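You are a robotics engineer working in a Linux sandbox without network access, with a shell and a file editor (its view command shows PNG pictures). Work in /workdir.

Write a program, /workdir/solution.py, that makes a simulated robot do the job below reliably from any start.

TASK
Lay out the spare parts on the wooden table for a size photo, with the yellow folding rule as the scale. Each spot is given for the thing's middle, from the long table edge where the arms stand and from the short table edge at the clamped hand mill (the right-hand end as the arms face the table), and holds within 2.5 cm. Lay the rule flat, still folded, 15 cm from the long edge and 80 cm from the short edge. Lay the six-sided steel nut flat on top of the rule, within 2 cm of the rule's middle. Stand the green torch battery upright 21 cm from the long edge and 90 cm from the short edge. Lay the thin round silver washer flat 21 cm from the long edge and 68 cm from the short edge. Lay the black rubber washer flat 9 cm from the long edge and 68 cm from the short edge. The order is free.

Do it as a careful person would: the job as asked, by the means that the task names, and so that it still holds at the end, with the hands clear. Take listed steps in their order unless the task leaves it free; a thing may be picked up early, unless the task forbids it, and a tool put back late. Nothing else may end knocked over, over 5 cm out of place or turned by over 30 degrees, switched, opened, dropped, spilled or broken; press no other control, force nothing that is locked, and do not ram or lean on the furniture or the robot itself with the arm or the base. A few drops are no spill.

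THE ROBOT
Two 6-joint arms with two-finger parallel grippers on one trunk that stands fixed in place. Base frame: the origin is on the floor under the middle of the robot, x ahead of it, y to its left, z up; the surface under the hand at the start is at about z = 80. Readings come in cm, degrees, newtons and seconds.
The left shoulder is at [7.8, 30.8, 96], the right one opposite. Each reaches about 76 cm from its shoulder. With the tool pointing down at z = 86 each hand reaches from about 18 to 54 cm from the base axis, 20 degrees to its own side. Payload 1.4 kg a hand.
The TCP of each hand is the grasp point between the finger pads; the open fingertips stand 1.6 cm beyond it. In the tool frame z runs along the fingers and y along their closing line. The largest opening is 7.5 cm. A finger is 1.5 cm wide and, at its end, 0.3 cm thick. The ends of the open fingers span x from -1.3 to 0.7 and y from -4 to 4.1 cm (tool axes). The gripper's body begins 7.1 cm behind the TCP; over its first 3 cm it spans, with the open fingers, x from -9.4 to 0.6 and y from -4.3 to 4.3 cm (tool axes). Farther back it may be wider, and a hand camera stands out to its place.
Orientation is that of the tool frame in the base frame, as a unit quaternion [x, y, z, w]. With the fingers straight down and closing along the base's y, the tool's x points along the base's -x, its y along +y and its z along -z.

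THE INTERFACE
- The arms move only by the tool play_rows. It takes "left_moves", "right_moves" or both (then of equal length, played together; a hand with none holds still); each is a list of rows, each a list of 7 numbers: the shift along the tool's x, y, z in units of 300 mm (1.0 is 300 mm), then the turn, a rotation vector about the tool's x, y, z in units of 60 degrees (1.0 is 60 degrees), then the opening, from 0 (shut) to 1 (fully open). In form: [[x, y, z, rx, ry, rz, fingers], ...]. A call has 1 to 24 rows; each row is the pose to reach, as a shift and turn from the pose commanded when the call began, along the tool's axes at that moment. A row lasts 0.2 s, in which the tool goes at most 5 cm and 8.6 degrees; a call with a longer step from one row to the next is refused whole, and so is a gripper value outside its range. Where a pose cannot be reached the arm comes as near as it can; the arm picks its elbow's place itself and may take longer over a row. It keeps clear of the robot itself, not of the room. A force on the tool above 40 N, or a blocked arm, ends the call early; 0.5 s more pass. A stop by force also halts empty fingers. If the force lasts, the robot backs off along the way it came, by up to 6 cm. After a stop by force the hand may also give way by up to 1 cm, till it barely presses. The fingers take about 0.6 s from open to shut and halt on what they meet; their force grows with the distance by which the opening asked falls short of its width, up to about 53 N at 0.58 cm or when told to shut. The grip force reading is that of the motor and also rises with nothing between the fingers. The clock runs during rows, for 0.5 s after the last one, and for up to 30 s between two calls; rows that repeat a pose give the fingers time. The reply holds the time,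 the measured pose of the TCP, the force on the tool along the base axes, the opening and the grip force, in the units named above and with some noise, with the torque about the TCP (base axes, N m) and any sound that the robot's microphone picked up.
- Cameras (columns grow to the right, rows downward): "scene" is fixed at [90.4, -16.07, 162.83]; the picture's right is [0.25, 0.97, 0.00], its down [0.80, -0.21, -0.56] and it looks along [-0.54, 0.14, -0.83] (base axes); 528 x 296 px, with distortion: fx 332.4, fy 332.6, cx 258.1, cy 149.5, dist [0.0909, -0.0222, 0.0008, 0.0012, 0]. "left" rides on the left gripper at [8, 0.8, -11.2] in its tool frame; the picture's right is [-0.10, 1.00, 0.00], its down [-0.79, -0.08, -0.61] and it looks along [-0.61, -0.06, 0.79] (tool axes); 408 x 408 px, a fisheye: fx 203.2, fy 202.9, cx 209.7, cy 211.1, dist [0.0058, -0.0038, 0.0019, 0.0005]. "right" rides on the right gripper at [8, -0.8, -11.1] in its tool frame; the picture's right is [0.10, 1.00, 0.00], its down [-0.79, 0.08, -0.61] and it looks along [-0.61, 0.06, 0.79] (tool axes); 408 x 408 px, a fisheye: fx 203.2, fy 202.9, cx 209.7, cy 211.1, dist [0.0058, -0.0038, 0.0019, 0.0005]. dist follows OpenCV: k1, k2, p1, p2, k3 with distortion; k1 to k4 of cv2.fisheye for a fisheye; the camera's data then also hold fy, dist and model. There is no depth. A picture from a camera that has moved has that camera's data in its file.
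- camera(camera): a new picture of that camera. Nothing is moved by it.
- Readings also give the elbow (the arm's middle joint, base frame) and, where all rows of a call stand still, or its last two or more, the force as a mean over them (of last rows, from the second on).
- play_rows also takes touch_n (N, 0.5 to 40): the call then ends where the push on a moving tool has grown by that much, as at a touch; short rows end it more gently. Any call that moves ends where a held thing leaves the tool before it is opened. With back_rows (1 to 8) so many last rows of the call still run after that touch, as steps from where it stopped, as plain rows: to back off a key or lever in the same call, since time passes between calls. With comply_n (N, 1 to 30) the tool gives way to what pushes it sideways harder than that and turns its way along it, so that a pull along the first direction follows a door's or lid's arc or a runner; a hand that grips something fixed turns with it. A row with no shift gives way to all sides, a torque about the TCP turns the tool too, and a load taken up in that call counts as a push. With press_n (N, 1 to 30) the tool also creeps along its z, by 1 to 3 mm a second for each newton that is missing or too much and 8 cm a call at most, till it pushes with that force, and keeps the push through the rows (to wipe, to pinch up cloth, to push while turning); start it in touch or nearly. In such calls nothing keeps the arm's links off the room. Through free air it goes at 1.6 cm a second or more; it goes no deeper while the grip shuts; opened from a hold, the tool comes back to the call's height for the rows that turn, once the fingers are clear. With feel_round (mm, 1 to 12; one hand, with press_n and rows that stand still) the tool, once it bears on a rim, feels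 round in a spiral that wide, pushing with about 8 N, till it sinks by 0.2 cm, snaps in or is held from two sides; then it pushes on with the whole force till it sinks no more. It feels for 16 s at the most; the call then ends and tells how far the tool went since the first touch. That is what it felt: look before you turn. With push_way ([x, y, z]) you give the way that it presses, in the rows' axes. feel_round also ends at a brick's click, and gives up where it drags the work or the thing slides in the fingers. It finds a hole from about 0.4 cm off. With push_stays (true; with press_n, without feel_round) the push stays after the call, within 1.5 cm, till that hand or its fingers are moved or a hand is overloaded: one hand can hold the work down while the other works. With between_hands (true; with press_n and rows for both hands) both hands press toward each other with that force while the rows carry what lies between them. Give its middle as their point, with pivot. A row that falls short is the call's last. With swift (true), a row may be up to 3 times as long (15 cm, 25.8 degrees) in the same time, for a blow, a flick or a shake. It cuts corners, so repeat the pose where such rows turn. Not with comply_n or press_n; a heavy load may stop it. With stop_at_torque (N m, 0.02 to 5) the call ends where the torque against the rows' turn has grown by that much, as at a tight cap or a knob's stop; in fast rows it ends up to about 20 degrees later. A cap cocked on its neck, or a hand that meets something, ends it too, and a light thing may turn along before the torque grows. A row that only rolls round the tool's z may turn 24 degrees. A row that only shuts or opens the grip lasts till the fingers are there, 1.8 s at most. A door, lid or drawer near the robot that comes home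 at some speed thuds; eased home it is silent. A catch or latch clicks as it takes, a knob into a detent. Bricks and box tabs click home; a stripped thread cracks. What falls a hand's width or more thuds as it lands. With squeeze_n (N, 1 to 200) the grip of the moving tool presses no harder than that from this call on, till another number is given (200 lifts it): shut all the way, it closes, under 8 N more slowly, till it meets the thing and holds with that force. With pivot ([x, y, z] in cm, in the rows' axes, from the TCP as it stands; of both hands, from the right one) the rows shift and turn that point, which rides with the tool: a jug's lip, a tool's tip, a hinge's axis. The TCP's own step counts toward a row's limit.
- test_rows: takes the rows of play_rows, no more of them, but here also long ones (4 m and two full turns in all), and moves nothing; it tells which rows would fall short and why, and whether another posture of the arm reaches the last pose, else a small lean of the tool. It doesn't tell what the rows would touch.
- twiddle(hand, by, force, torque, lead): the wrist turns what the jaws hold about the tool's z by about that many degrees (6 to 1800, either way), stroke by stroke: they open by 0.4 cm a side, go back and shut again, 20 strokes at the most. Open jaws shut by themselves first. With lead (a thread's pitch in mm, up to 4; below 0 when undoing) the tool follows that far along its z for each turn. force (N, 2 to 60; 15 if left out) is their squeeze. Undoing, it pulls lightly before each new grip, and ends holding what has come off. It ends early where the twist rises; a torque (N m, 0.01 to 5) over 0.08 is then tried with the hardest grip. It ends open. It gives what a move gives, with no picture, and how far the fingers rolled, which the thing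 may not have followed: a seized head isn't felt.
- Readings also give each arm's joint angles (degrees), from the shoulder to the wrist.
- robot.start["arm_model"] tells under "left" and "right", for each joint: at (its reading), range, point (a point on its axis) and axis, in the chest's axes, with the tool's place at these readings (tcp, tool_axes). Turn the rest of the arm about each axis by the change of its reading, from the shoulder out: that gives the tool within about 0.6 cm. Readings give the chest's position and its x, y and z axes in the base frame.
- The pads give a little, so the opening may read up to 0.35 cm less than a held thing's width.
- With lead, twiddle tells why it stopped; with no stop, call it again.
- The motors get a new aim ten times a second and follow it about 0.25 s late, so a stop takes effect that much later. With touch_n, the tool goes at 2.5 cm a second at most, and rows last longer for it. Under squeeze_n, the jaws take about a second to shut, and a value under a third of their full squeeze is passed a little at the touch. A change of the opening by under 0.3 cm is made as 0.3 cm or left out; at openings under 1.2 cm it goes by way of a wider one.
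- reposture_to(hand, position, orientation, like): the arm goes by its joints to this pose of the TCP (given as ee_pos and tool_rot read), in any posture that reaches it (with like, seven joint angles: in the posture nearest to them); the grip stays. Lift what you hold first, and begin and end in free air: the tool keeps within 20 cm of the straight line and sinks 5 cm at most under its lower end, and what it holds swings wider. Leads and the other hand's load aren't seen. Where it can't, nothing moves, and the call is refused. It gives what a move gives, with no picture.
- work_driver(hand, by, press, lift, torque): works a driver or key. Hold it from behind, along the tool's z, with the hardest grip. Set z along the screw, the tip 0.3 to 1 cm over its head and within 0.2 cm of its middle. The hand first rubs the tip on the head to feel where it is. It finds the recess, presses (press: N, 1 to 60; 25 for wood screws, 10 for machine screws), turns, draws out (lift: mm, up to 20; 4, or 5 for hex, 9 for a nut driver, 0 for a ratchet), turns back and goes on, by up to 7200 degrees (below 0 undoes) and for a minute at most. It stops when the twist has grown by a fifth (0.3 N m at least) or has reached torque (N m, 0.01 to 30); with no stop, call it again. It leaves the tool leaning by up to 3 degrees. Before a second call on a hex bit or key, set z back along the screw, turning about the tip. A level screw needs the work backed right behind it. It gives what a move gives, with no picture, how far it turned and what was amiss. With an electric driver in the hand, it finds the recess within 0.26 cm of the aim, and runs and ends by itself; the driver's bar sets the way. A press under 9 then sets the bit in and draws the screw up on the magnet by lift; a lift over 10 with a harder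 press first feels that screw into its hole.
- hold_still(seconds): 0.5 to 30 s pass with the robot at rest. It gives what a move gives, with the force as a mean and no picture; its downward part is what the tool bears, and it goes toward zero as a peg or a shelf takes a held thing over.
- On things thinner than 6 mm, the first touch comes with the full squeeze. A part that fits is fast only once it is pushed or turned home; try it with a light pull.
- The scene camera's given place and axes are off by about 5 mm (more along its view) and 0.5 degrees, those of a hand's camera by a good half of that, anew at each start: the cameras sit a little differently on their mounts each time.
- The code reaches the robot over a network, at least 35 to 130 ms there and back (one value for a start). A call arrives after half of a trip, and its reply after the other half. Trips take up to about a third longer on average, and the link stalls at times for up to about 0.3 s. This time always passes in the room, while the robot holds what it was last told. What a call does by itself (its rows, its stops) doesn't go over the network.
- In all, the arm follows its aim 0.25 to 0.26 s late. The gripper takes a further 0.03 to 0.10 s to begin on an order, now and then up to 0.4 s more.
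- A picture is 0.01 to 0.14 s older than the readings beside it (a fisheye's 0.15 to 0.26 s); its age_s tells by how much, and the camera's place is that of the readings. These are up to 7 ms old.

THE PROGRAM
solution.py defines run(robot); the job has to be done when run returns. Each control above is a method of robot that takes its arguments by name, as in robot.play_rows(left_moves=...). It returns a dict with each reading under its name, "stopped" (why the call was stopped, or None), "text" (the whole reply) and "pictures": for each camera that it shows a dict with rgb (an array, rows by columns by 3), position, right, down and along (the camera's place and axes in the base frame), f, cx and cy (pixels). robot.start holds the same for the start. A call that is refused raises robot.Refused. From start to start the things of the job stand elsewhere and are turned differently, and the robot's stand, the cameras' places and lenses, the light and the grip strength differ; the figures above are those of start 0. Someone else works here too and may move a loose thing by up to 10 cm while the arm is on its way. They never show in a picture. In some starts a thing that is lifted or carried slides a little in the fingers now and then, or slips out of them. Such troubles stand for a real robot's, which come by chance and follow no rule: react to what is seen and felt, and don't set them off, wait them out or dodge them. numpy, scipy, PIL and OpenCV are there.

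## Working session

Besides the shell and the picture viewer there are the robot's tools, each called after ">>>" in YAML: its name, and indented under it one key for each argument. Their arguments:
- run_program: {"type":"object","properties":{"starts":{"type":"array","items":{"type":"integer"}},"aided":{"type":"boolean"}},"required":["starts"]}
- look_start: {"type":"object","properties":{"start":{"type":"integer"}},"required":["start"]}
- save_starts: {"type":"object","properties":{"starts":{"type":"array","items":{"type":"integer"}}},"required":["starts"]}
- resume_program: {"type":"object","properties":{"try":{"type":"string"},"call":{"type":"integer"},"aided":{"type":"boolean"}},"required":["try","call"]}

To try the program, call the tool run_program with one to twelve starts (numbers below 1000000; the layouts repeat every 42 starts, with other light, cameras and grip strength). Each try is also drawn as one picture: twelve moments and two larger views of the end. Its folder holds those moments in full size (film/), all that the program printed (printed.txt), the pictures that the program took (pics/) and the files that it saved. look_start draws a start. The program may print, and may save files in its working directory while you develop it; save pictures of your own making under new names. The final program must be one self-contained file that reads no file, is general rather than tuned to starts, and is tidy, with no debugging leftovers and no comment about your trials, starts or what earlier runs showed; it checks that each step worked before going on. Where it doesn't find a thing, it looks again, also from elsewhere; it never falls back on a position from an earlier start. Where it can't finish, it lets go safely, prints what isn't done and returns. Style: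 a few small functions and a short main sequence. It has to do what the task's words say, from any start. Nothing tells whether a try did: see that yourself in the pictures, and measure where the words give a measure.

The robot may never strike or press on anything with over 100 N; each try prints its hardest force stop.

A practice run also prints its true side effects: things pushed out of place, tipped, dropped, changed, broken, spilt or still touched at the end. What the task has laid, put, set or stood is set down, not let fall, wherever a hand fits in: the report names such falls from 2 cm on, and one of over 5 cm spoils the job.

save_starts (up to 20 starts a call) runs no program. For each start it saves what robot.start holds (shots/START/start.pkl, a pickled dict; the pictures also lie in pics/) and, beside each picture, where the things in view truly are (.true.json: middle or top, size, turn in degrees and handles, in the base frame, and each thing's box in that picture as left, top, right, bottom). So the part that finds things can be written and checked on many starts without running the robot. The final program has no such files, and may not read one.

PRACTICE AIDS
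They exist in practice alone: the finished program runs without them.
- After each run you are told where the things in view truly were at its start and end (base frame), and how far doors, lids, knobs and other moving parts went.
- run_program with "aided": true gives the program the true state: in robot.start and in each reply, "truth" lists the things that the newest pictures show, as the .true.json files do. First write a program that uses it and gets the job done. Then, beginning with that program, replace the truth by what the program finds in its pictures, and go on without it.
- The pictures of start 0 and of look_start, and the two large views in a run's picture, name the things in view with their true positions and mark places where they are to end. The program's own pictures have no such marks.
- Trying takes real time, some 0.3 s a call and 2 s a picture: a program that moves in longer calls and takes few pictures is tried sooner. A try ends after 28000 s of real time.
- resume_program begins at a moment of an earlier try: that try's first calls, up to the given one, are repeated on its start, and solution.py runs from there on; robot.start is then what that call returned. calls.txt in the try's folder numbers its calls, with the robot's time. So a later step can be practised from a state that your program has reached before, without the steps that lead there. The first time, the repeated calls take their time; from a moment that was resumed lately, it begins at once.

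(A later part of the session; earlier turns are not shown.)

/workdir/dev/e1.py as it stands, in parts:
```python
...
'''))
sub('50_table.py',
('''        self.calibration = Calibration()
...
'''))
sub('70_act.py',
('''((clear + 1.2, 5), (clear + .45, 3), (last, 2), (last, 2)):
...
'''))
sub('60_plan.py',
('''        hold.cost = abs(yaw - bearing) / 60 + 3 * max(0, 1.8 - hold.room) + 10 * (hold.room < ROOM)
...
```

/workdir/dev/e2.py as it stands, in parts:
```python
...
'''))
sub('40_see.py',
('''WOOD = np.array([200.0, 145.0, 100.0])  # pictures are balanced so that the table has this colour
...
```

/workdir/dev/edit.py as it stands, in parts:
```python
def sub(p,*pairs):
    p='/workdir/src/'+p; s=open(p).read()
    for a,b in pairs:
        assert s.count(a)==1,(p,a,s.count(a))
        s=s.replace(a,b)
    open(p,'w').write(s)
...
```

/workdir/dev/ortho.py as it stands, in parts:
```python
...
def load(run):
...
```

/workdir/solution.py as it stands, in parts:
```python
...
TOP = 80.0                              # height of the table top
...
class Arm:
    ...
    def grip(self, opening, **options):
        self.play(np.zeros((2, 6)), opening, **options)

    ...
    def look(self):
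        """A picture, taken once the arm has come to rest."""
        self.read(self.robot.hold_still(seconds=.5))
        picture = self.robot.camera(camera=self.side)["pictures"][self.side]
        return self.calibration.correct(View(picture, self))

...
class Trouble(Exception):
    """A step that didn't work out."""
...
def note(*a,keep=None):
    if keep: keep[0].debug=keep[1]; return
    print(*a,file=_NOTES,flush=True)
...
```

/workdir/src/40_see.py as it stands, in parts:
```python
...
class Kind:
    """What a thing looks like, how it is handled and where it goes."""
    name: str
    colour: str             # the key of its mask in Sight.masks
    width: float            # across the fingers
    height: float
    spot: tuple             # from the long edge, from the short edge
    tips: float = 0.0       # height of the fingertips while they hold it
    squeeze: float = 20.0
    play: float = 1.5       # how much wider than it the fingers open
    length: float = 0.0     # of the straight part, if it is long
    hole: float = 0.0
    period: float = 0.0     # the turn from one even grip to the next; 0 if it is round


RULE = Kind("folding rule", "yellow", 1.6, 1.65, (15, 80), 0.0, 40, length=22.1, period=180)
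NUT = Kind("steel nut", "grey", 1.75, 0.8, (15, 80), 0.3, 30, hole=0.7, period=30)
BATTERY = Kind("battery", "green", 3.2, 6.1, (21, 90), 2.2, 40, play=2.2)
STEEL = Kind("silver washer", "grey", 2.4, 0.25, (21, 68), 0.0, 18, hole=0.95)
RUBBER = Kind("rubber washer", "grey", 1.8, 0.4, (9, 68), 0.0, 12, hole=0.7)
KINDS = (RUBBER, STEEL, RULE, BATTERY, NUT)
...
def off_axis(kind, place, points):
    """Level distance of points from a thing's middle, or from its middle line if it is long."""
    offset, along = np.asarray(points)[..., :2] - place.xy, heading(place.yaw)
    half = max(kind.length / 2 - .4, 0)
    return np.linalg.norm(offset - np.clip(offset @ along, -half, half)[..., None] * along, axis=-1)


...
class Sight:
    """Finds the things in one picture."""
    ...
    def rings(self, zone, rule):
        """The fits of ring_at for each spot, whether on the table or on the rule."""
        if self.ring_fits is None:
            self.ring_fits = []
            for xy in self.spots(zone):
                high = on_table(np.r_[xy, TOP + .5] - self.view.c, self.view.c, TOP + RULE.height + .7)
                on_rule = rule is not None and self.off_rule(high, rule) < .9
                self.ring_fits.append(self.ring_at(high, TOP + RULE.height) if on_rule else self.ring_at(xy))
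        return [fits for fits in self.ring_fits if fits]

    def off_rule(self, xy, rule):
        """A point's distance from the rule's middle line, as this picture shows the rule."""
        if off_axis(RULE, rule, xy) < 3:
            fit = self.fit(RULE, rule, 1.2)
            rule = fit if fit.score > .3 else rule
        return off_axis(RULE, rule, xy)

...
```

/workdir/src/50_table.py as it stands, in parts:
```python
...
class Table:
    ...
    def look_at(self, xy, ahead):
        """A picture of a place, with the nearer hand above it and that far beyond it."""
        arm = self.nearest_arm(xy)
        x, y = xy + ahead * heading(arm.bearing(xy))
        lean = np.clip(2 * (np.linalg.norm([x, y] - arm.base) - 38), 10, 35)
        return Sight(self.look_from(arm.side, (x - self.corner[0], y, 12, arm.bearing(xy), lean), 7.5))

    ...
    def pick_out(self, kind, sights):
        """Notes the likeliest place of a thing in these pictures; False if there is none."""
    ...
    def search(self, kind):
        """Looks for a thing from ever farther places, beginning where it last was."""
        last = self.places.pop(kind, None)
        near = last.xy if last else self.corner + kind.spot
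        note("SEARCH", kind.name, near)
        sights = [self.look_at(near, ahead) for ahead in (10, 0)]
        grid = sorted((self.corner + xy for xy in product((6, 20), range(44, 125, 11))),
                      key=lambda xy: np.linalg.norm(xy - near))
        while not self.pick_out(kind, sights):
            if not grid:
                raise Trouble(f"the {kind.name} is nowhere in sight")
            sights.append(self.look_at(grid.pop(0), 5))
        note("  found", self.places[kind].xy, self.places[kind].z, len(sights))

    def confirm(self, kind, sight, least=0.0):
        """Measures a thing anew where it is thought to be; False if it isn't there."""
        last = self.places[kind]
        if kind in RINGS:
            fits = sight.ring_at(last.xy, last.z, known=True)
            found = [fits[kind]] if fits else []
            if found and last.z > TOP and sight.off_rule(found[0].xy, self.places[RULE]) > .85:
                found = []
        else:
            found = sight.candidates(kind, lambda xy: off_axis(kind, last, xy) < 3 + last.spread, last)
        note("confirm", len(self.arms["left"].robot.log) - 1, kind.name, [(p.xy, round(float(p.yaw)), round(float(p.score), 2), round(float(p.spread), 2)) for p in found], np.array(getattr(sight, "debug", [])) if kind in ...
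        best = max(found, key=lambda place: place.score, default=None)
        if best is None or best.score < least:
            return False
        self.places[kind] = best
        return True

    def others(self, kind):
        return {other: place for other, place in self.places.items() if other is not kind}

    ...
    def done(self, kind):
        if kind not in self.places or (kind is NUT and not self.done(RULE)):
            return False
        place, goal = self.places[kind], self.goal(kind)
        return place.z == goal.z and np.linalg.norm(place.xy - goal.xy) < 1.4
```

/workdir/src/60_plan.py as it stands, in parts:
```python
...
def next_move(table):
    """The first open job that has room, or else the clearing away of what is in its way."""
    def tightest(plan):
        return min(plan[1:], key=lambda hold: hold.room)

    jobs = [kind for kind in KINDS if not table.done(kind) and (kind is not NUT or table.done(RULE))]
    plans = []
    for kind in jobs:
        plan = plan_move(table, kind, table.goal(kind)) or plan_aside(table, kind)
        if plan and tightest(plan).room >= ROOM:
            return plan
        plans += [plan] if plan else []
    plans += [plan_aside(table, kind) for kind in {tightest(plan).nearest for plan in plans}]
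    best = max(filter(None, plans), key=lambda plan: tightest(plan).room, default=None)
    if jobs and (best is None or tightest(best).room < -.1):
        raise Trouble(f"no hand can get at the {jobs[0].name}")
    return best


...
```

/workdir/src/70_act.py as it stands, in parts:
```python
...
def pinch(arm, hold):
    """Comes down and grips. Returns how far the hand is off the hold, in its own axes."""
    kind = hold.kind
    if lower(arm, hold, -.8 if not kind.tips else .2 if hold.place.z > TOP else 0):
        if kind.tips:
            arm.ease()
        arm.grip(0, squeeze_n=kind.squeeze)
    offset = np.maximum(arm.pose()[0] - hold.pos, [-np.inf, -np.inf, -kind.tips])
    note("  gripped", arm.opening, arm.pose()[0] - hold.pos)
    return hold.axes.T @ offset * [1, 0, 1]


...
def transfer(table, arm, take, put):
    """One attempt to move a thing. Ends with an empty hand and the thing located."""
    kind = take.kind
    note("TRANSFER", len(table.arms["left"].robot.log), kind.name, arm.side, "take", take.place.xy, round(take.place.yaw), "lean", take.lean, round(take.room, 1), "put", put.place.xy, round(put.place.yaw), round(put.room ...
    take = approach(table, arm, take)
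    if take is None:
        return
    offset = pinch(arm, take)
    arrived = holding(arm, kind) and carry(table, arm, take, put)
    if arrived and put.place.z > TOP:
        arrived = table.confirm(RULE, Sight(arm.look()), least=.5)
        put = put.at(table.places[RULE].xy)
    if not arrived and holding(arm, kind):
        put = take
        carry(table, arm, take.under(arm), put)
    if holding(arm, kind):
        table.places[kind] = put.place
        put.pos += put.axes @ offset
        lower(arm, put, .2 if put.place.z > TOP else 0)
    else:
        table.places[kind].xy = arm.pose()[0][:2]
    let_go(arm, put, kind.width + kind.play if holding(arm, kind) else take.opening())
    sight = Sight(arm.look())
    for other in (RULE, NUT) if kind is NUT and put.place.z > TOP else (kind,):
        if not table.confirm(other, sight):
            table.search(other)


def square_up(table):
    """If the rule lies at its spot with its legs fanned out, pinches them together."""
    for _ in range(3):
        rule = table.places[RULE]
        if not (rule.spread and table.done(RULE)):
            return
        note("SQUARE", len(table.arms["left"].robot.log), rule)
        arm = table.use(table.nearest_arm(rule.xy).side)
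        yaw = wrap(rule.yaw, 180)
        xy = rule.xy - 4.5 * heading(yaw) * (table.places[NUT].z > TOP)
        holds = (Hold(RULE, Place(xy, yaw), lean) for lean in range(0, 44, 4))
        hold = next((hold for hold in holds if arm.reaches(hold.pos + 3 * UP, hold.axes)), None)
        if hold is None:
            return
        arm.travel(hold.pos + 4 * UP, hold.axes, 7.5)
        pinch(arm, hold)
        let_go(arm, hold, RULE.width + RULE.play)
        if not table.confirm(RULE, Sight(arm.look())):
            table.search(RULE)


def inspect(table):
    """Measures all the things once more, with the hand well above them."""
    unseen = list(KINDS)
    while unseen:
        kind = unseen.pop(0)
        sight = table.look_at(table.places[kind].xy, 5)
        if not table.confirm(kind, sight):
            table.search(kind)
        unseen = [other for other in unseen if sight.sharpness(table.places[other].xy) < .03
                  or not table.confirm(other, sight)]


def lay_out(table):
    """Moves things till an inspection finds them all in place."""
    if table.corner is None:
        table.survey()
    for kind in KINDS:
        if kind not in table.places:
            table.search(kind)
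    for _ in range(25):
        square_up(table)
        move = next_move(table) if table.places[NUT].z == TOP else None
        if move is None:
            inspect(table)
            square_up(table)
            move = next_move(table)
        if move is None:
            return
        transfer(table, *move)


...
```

```bash
cd /workdir/dev; sed -n 50,58p ../runs/021_start62/calls.txt | cut -c1-150; cat > mk_slip.py <<'EOF'
import pickle,sys
run,a,b,first,second=sys.argv[1],int(sys.argv[2]),int(sys.argv[3]),float(sys.argv[4]),float(sys.argv[5])
log=pickle.load(open(f'/workdir/runs/{run}/log.pkl','rb'))
calls=[dict(log[i][1]) for i in range(a,b+1)]
calls[0]['squeeze_n']=first
if second!=first: calls.insert(1,dict(calls[0],squeeze_n=second))
open('/workdir/solution.py','w').write(f'''
def run(robot):
    for kw in {calls!r}:
        r=robot.play_rows(**kw)
        print(r['right_opening'],r['right_finger_force'],r['right_ee_pos'],[(t['centre'],t['tilt']) for t in r['truth'] if t['name']=='tap washer'],r['stopped'])
''')
EOF
python3 mk_slip.py 021_start62 53 56 12 4
```

```text
50 83.8 s play_rows
51 85.6 s play_rows
52 87.0 s play_rows
53 90.0 s play_rows
54 91.2 s play_rows
55 93.0 s play_rows
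56 95.5 s play_rows
57 96.7 s play_rows
58 97.9 s play_rows
```

>>> resume_program:
  try: "021_start62"
  call: 52
  aided: true

```text
start 62: the program ran to its end; ended at 96 s after 5 calls; force stops 0; side effects: none; picture: runs/026_start62/film.png
truly, at the start (base frame, cm): folding rule middle [50.0, 8.0, 80.1], turned 150.0 degrees; work table middle [77.5, -8.0, 40.0], turned 90.0 degrees; large nut middle [48.5, -22.5, 80.4], turned 116.0 degrees; torch battery middle [44.3, 25.6, 83.0], turned -145.0 degrees; steel washer middle [53.0, -28.5, 80.1], turned 125.0 degrees; tap washer middle [46.0, -32.3, 80.2], turned 68.0 degrees; striped table cloth middle [55.9, 59.8, 80.1], its own corners [[71.3, 51.7, 80.1], [71.1, 52.5, 80.3], [41.3, 52.2, 80.2], [41.2, 52.4, 80.1]], 54% lying open; last rule leg middle [50.0, 8.0, 81.5], turned to 0.0 degrees (shut 0.0, open 180.0); fourth rule leg middle [50.0, 8.0, 81.2], turned to 0.0 degrees (shut 0.0, open 180.0); third rule leg middle [50.0, 8.0, 80.8], turned to -0.0 degrees (shut 0.0, open 180.0); second rule leg middle [50.0, 8.0, 80.5], turned to -0.0 degrees (shut 0.0, open 180.0)
truly, at the end (base frame, cm): folding rule middle [50.0, 8.0, 80.1], turned 150.0 degrees; work table middle [77.5, -8.0, 40.0], turned 90.0 degrees; large nut middle [48.5, -22.5, 80.4], turned 116.0 degrees; torch battery middle [44.3, 25.6, 83.0], turned -145.0 degrees; steel washer middle [53.0, -28.5, 80.1], turned 125.0 degrees; tap washer middle [44.6, -22.3, 80.2], turned 106.0 degrees; last rule leg middle [50.0, 8.0, 81.5], turned to 0.0 degrees (shut 0.0, open 180.0); fourth rule leg middle [50.0, 8.0, 81.2], turned to 0.0 degrees (shut 0.0, open 180.0); third rule leg middle [50.0, 8.0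, 80.8], turned to -0.0 degrees (shut 0.0, open 180.0); second rule leg middle [50.0, 8.0, 80.5], turned to -0.0 degrees (shut 0.0, open 180.0); flat bread roll middle [73.9, -14.3, 82.3]; bread plate middle [74.0, -14.0, 80.9], turned 90.0 degrees; half lime middle [72.0, -38.0, 80.9], turned 90.0 degrees; half lime middle [72.0, -43.0, 80.9], turned 90.0 degrees; teaspoon middle [70.0, 7.0, 80.3], turned 170.0 degrees; spoon middle [70.0, -55.0, 80.3], turned -170.0 degrees
truly, parts that move: last rule leg turns from 0 (shut) to 180 (open) degrees: 0 at the start, 0 to 0 on the way, 0 at the end; fourth rule leg turns from 0 (shut) to 180 (open) degrees: 0 at the start, 0 to 0 on the way, 0 at the end; third rule leg turns from 0 (shut) to 180 (open) degrees: -0 at the start, -0 to -0 on the way, -0 at the end; second rule leg turns from 0 (shut) to 180 (open) degrees: -0 at the start, -0 to -0 on the way, -0 at the end
1.65 9.8 [45.83, -32.33, 81.57] [([46.0, -32.4, 80.2], 0)] None
1.66 6.3 [45.83, -32.35, 81.57] [([46.0, -32.4, 80.2], 0)] None
1.66 6.9 [45.79, -32.29, 83.04] [([46.0, -32.4, 81.6], 0)] None
1.66 6.7 [45.12, -26.01, 82.84] [([45.2, -26.0, 81.4], 0)] None
0.0 0.2 [44.36, -20.1, 82.87] [([44.6, -22.3, 80.2], 0)] stopped in row 5 (right hand): the held thing left the tool; the commanded pose is now the measured one
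```

```bash
cd /workdir/dev; python3 mk_slip.py 021_start62 53 56 12 11.9
```

```text
(no output)
```

>>> resume_program:
  try: "021_start62"
  call: 52
  aided: true

```text
start 62: the program ran to its end; ended at 95 s after 5 calls; force stops 0; side effects: tap washer is still touched; picture: runs/027_start62/film.png
truly, at the start (base frame, cm): folding rule middle [50.0, 8.0, 80.1], turned 150.0 degrees; work table middle [77.5, -8.0, 40.0], turned 90.0 degrees; large nut middle [48.5, -22.5, 80.4], turned 116.0 degrees; torch battery middle [44.3, 25.6, 83.0], turned -145.0 degrees; steel washer middle [53.0, -28.5, 80.1], turned 125.0 degrees; tap washer middle [46.0, -32.3, 80.2], turned 68.0 degrees; striped table cloth middle [55.9, 59.8, 80.1], its own corners [[71.3, 51.7, 80.1], [71.1, 52.5, 80.3], [41.3, 52.2, 80.2], [41.2, 52.4, 80.1]], 54% lying open; last rule leg middle [50.0, 8.0, 81.5], turned to 0.0 degrees (shut 0.0, open 180.0); fourth rule leg middle [50.0, 8.0, 81.2], turned to 0.0 degrees (shut 0.0, open 180.0); third rule leg middle [50.0, 8.0, 80.8], turned to -0.0 degrees (shut 0.0, open 180.0); second rule leg middle [50.0, 8.0, 80.5], turned to -0.0 degrees (shut 0.0, open 180.0)
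truly, at the end (base frame, cm): folding rule middle [50.0, 8.0, 80.1], turned 150.0 degrees; work table middle [77.5, -8.0, 40.0], turned 90.0 degrees; large nut middle [48.5, -22.5, 80.4], turned 116.0 degrees; torch battery middle [44.3, 25.6, 83.0], turned -145.0 degrees; steel washer middle [53.0, -28.5, 80.1], turned 125.0 degrees; tap washer middle [44.4, -19.7, 81.4], turned 116.0 degrees; last rule leg middle [50.0, 8.0, 81.5], turned to 0.0 degrees (shut 0.0, open 180.0); fourth rule leg middle [50.0, 8.0, 81.2], turned to 0.0 degrees (shut 0.0, open 180.0); third rule leg middle [50.0, 8.0, 80.8], turned to -0.0 degrees (shut 0.0, open 180.0); second rule leg middle [50.0, 8.0, 80.5], turned to -0.0 degrees (shut 0.0, open 180.0); flat bread roll middle [73.9, -14.3, 82.3]; bread plate middle [74.0, -14.0, 80.9], turned 90.0 degrees; half lime middle [72.0, -38.0, 80.9], turned 90.0 degrees; half lime middle [72.0, -43.0, 80.9], turned 90.0 degrees; teaspoon middle [70.0, 7.0, 80.3], turned 170.0 degrees; spoon middle [70.0, -55.0, 80.3], turned -170.0 degrees
truly, parts that move: last rule leg turns from 0 (shut) to 180 (open) degrees: 0 at the start, 0 to 0 on the way, 0 at the end; fourth rule leg turns from 0 (shut) to 180 (open) degrees: 0 at the start, 0 to 0 on the way, 0 at the end; third rule leg turns from 0 (shut) to 180 (open) degrees: -0 at the start, -0 to -0 on the way, -0 at the end; second rule leg turns from 0 (shut) to 180 (open) degrees: -0 at the start, -0 to -0 on the way, -0 at the end
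1.65 9.8 [45.83, -32.33, 81.57] [([46.0, -32.4, 80.2], 0)] None
1.65 9.7 [45.83, -32.33, 81.57] [([46.0, -32.4, 80.2], 0)] None
1.65 10.2 [45.75, -32.29, 82.99] [([46.0, -32.4, 81.5], 0)] None
1.65 10.0 [45.1, -26.03, 82.83] [([45.2, -26.0, 81.4], 0)] None
1.65 9.8 [44.39, -19.84, 82.87] [([44.4, -19.7, 81.4], 0)] None
```

```bash
cd /workdir/dev; python3 mk_slip.py 021_start62 53 56 5 5
```

```text
(no output)
```

>>> resume_program:
  try: "021_start62"
  call: 52
  aided: true

```text
start 62: the program ran to its end; ended at 95 s after 4 calls; force stops 0; side effects: tap washer is still touched; picture: runs/028_start62/film.png
truly, at the start (base frame, cm): folding rule middle [50.0, 8.0, 80.1], turned 150.0 degrees; work table middle [77.5, -8.0, 40.0], turned 90.0 degrees; large nut middle [48.5, -22.5, 80.4], turned 116.0 degrees; torch battery middle [44.3, 25.6, 83.0], turned -145.0 degrees; steel washer middle [53.0, -28.5, 80.1], turned 125.0 degrees; tap washer middle [46.0, -32.3, 80.2], turned 68.0 degrees; striped table cloth middle [55.9, 59.8, 80.1], its own corners [[71.3, 51.7, 80.1], [71.1, 52.5, 80.3], [41.3, 52.2, 80.2], [41.2, 52.4, 80.1]], 54% lying open; last rule leg middle [50.0, 8.0, 81.5], turned to 0.0 degrees (shut 0.0, open 180.0); fourth rule leg middle [50.0, 8.0, 81.2], turned to 0.0 degrees (shut 0.0, open 180.0); third rule leg middle [50.0, 8.0, 80.8], turned to -0.0 degrees (shut 0.0, open 180.0); second rule leg middle [50.0, 8.0, 80.5], turned to -0.0 degrees (shut 0.0, open 180.0)
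truly, at the end (base frame, cm): folding rule middle [50.0, 8.0, 80.1], turned 150.0 degrees; work table middle [77.5, -8.0, 40.0], turned 90.0 degrees; large nut middle [48.5, -22.5, 80.4], turned 116.0 degrees; torch battery middle [44.3, 25.6, 83.0], turned -145.0 degrees; steel washer middle [53.0, -28.5, 80.1], turned 125.0 degrees; tap washer middle [44.4, -19.8, 81.4], turned 116.0 degrees; last rule leg middle [50.0, 8.0, 81.5], turned to 0.0 degrees (shut 0.0, open 180.0); fourth rule leg middle [50.0, 8.0, 81.2], turned to 0.0 degrees (shut 0.0, open 180.0); third rule leg middle [50.0, 8.0, 80.8], turned to -0.0 degrees (shut 0.0, open 180.0); second rule leg middle [50.0, 8.0, 80.5], turned to -0.0 degrees (shut 0.0, open 180.0); flat bread roll middle [73.9, -14.3, 82.3]; bread plate middle [74.0, -14.0, 80.9], turned 90.0 degrees; half lime middle [72.0, -38.0, 80.9], turned 90.0 degrees; half lime middle [72.0, -43.0, 80.9], turned 90.0 degrees; teaspoon middle [70.0, 7.0, 80.3], turned 170.0 degrees; spoon middle [70.0, -55.0, 80.3], turned -170.0 degrees
truly, parts that move: last rule leg turns from 0 (shut) to 180 (open) degrees: 0 at the start, 0 to 0 on the way, 0 at the end; fourth rule leg turns from 0 (shut) to 180 (open) degrees: 0 at the start, 0 to 0 on the way, 0 at the end; third rule leg turns from 0 (shut) to 180 (open) degrees: -0 at the start, -0 to -0 on the way, -0 at the end; second rule leg turns from 0 (shut) to 180 (open) degrees: -0 at the start, -0 to -0 on the way, -0 at the end
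1.66 6.4 [45.83, -32.35, 81.57] [([46.0, -32.4, 80.2], 0)] None
1.66 6.4 [45.79, -32.35, 82.84] [([46.0, -32.4, 81.4], 0)] None
1.66 6.1 [45.04, -25.91, 82.8] [([45.1, -25.8, 81.3], 0)] None
1.66 6.9 [44.41, -19.89, 82.88] [([44.4, -19.8, 81.4], 0)] None
```

```bash
cd /workdir/dev; python3 mk_slip.py 021_start62 53 56 12 2
```

```text
(no output)
```

>>> resume_program:
  try: "021_start62"
  call: 52
  aided: true

```text
start 62: the program ran to its end; ended at 95 s after 5 calls; force stops 0; side effects: tap washer is still touched; picture: runs/029_start62/film.png
truly, at the start (base frame, cm): folding rule middle [50.0, 8.0, 80.1], turned 150.0 degrees; work table middle [77.5, -8.0, 40.0], turned 90.0 degrees; large nut middle [48.5, -22.5, 80.4], turned 116.0 degrees; torch battery middle [44.3, 25.6, 83.0], turned -145.0 degrees; steel washer middle [53.0, -28.5, 80.1], turned 125.0 degrees; tap washer middle [46.0, -32.3, 80.2], turned 68.0 degrees; striped table cloth middle [55.9, 59.8, 80.1], its own corners [[71.3, 51.7, 80.1], [71.1, 52.5, 80.3], [41.3, 52.2, 80.2], [41.2, 52.4, 80.1]], 54% lying open; last rule leg middle [50.0, 8.0, 81.5], turned to 0.0 degrees (shut 0.0, open 180.0); fourth rule leg middle [50.0, 8.0, 81.2], turned to 0.0 degrees (shut 0.0, open 180.0); third rule leg middle [50.0, 8.0, 80.8], turned to -0.0 degrees (shut 0.0, open 180.0); second rule leg middle [50.0, 8.0, 80.5], turned to -0.0 degrees (shut 0.0, open 180.0)
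truly, at the end (base frame, cm): folding rule middle [50.0, 8.0, 80.1], turned 150.0 degrees; work table middle [77.5, -8.0, 40.0], turned 90.0 degrees; large nut middle [48.5, -22.5, 80.4], turned 116.0 degrees; torch battery middle [44.3, 25.6, 83.0], turned -145.0 degrees; steel washer middle [53.0, -28.5, 80.1], turned 125.0 degrees; tap washer middle [44.4, -19.7, 81.4], turned 116.0 degrees; last rule leg middle [50.0, 8.0, 81.5], turned to 0.0 degrees (shut 0.0, open 180.0); fourth rule leg middle [50.0, 8.0, 81.2], turned to 0.0 degrees (shut 0.0, open 180.0); third rule leg middle [50.0, 8.0, 80.8], turned to -0.0 degrees (shut 0.0, open 180.0); second rule leg middle [50.0, 8.0, 80.5], turned to -0.0 degrees (shut 0.0, open 180.0); flat bread roll middle [73.9, -14.3, 82.3]; bread plate middle [74.0, -14.0, 80.9], turned 90.0 degrees; half lime middle [72.0, -38.0, 80.9], turned 90.0 degrees; half lime middle [72.0, -43.0, 80.9], turned 90.0 degrees; teaspoon middle [70.0, 7.0, 80.3], turned 170.0 degrees; spoon middle [70.0, -55.0, 80.3], turned -170.0 degrees
truly, parts that move: last rule leg turns from 0 (shut) to 180 (open) degrees: 0 at the start, 0 to 0 on the way, 0 at the end; fourth rule leg turns from 0 (shut) to 180 (open) degrees: 0 at the start, 0 to 0 on the way, 0 at the end; third rule leg turns from 0 (shut) to 180 (open) degrees: -0 at the start, -0 to -0 on the way, -0 at the end; second rule leg turns from 0 (shut) to 180 (open) degrees: -0 at the start, -0 to -0 on the way, -0 at the end
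1.65 9.8 [45.83, -32.33, 81.57] [([46.0, -32.4, 80.2], 0)] None
1.66 6.3 [45.83, -32.35, 81.57] [([46.0, -32.4, 80.2], 0)] None
1.66 6.2 [45.69, -32.32, 83.04] [([45.9, -32.4, 81.6], 0)] None
1.66 6.0 [45.09, -26.08, 82.9] [([45.2, -26.1, 81.4], 0)] None
1.66 5.8 [44.41, -19.79, 82.92] [([44.4, -19.7, 81.4], 0)] None
```

```bash
cd /workdir/dev; cat > e3.py <<'EOF'
from edit import *
sub('40_see.py',
('0.3, 30, hole=0.7','0.3, 15, hole=0.7'),
('0.0, 18, hole=0.95','0.0, 8, hole=0.95'),
('0.0, 12, hole=0.7','0.0, 4, hole=0.7'),
('''    squeeze: float = 20.0
''','''    squeeze: float = 20.0   # newtons with which it is carried
'''))
sub('70_act.py',
('''        arm.grip(0, squeeze_n=kind.squeeze)
''','''        arm.grip(0, squeeze_n=max(kind.squeeze, 15))    # enough to slide the tips over the wood
        arm.grip(0, squeeze_n=kind.squeeze)
'''),
('''        if not table.confirm(other, sight):
            table.search(other)
''','''        table.locate(other, sight)
'''),
('''        rule = table.places[RULE]
        if not (rule.spread and table.done(RULE)):
            return
''','''        rule = table.places.get(RULE)
        if not (table.done(RULE) and rule.spread):
            return
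'''),
('* (table.places[NUT].z > TOP)','* table.nut_is_up()'),
('''        if not table.confirm(RULE, Sight(arm.look())):
            table.search(RULE)
''','''        table.locate(RULE, Sight(arm.look()))
'''),
('unseen = list(KINDS)','unseen = [kind for kind in KINDS if kind in table.places]'),
('''        if not table.confirm(kind, sight):
            table.search(kind)
        unseen''','''        table.locate(kind, sight)
        unseen'''),
('next_move(table) if table.places[NUT].z == TOP else None','None if table.nut_is_up() else next_move(table)'),
('''        if move is None:
            return
        transfer(table, *move)
''','''        if move is None:
            break
        transfer(table, *move)
    if len(table.places) < len(KINDS):
        raise Trouble("a thing is nowhere in sight")
'''))
sub('60_plan.py',
('''    jobs = [kind for kind in KINDS if not table.done(kind) and (kind is not NUT or table.done(RULE))]
''','''    jobs = [kind for kind in KINDS if kind in table.places and not table.done(kind)
            and (kind is not NUT or table.done(RULE))]
'''))
sub('50_table.py',
('''        while not self.pick_out(kind, sights):
            if not grid:
                raise Trouble(f"the {kind.name} is nowhere in sight")
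            sights.append(self.look_at(grid.pop(0), 5))
        note("  found", self.places[kind].xy, self.places[kind].z, len(sights))
''','''        while not self.pick_out(kind, sights) and grid:
            sights.append(self.look_at(grid.pop(0), 5))
        note("  found", self.places.get(kind), len(sights))
'''),
('''            if found and last.z > TOP and sight.off_rule(found[0].xy, self.places[RULE]) > .85:
''','''            if found and last.z > TOP and sight.off_rule(found[0].xy, self.places.get(RULE)) > .85:
'''),
('''    def others(self''','''    def locate(self, kind, sight):
        if not self.confirm(kind, sight):
            self.search(kind)

    def nut_is_up(self):
        return NUT in self.places and self.places[NUT].z > TOP

    def others(self'''))
sub('40_see.py',
('on_rule = rule is not None and self.off_rule(high, rule) < .9','on_rule = self.off_rule(high, rule) < .9'),
('''        if off_axis(RULE, rule, xy) < 3:
''','''        if rule is None:
            return np.inf
        if off_axis(RULE, rule, xy) < 3:
'''))
EOF
python3 e3.py; sh build.sh; python3 -m py_compile ../solution.py
```

```text
(no output)
```

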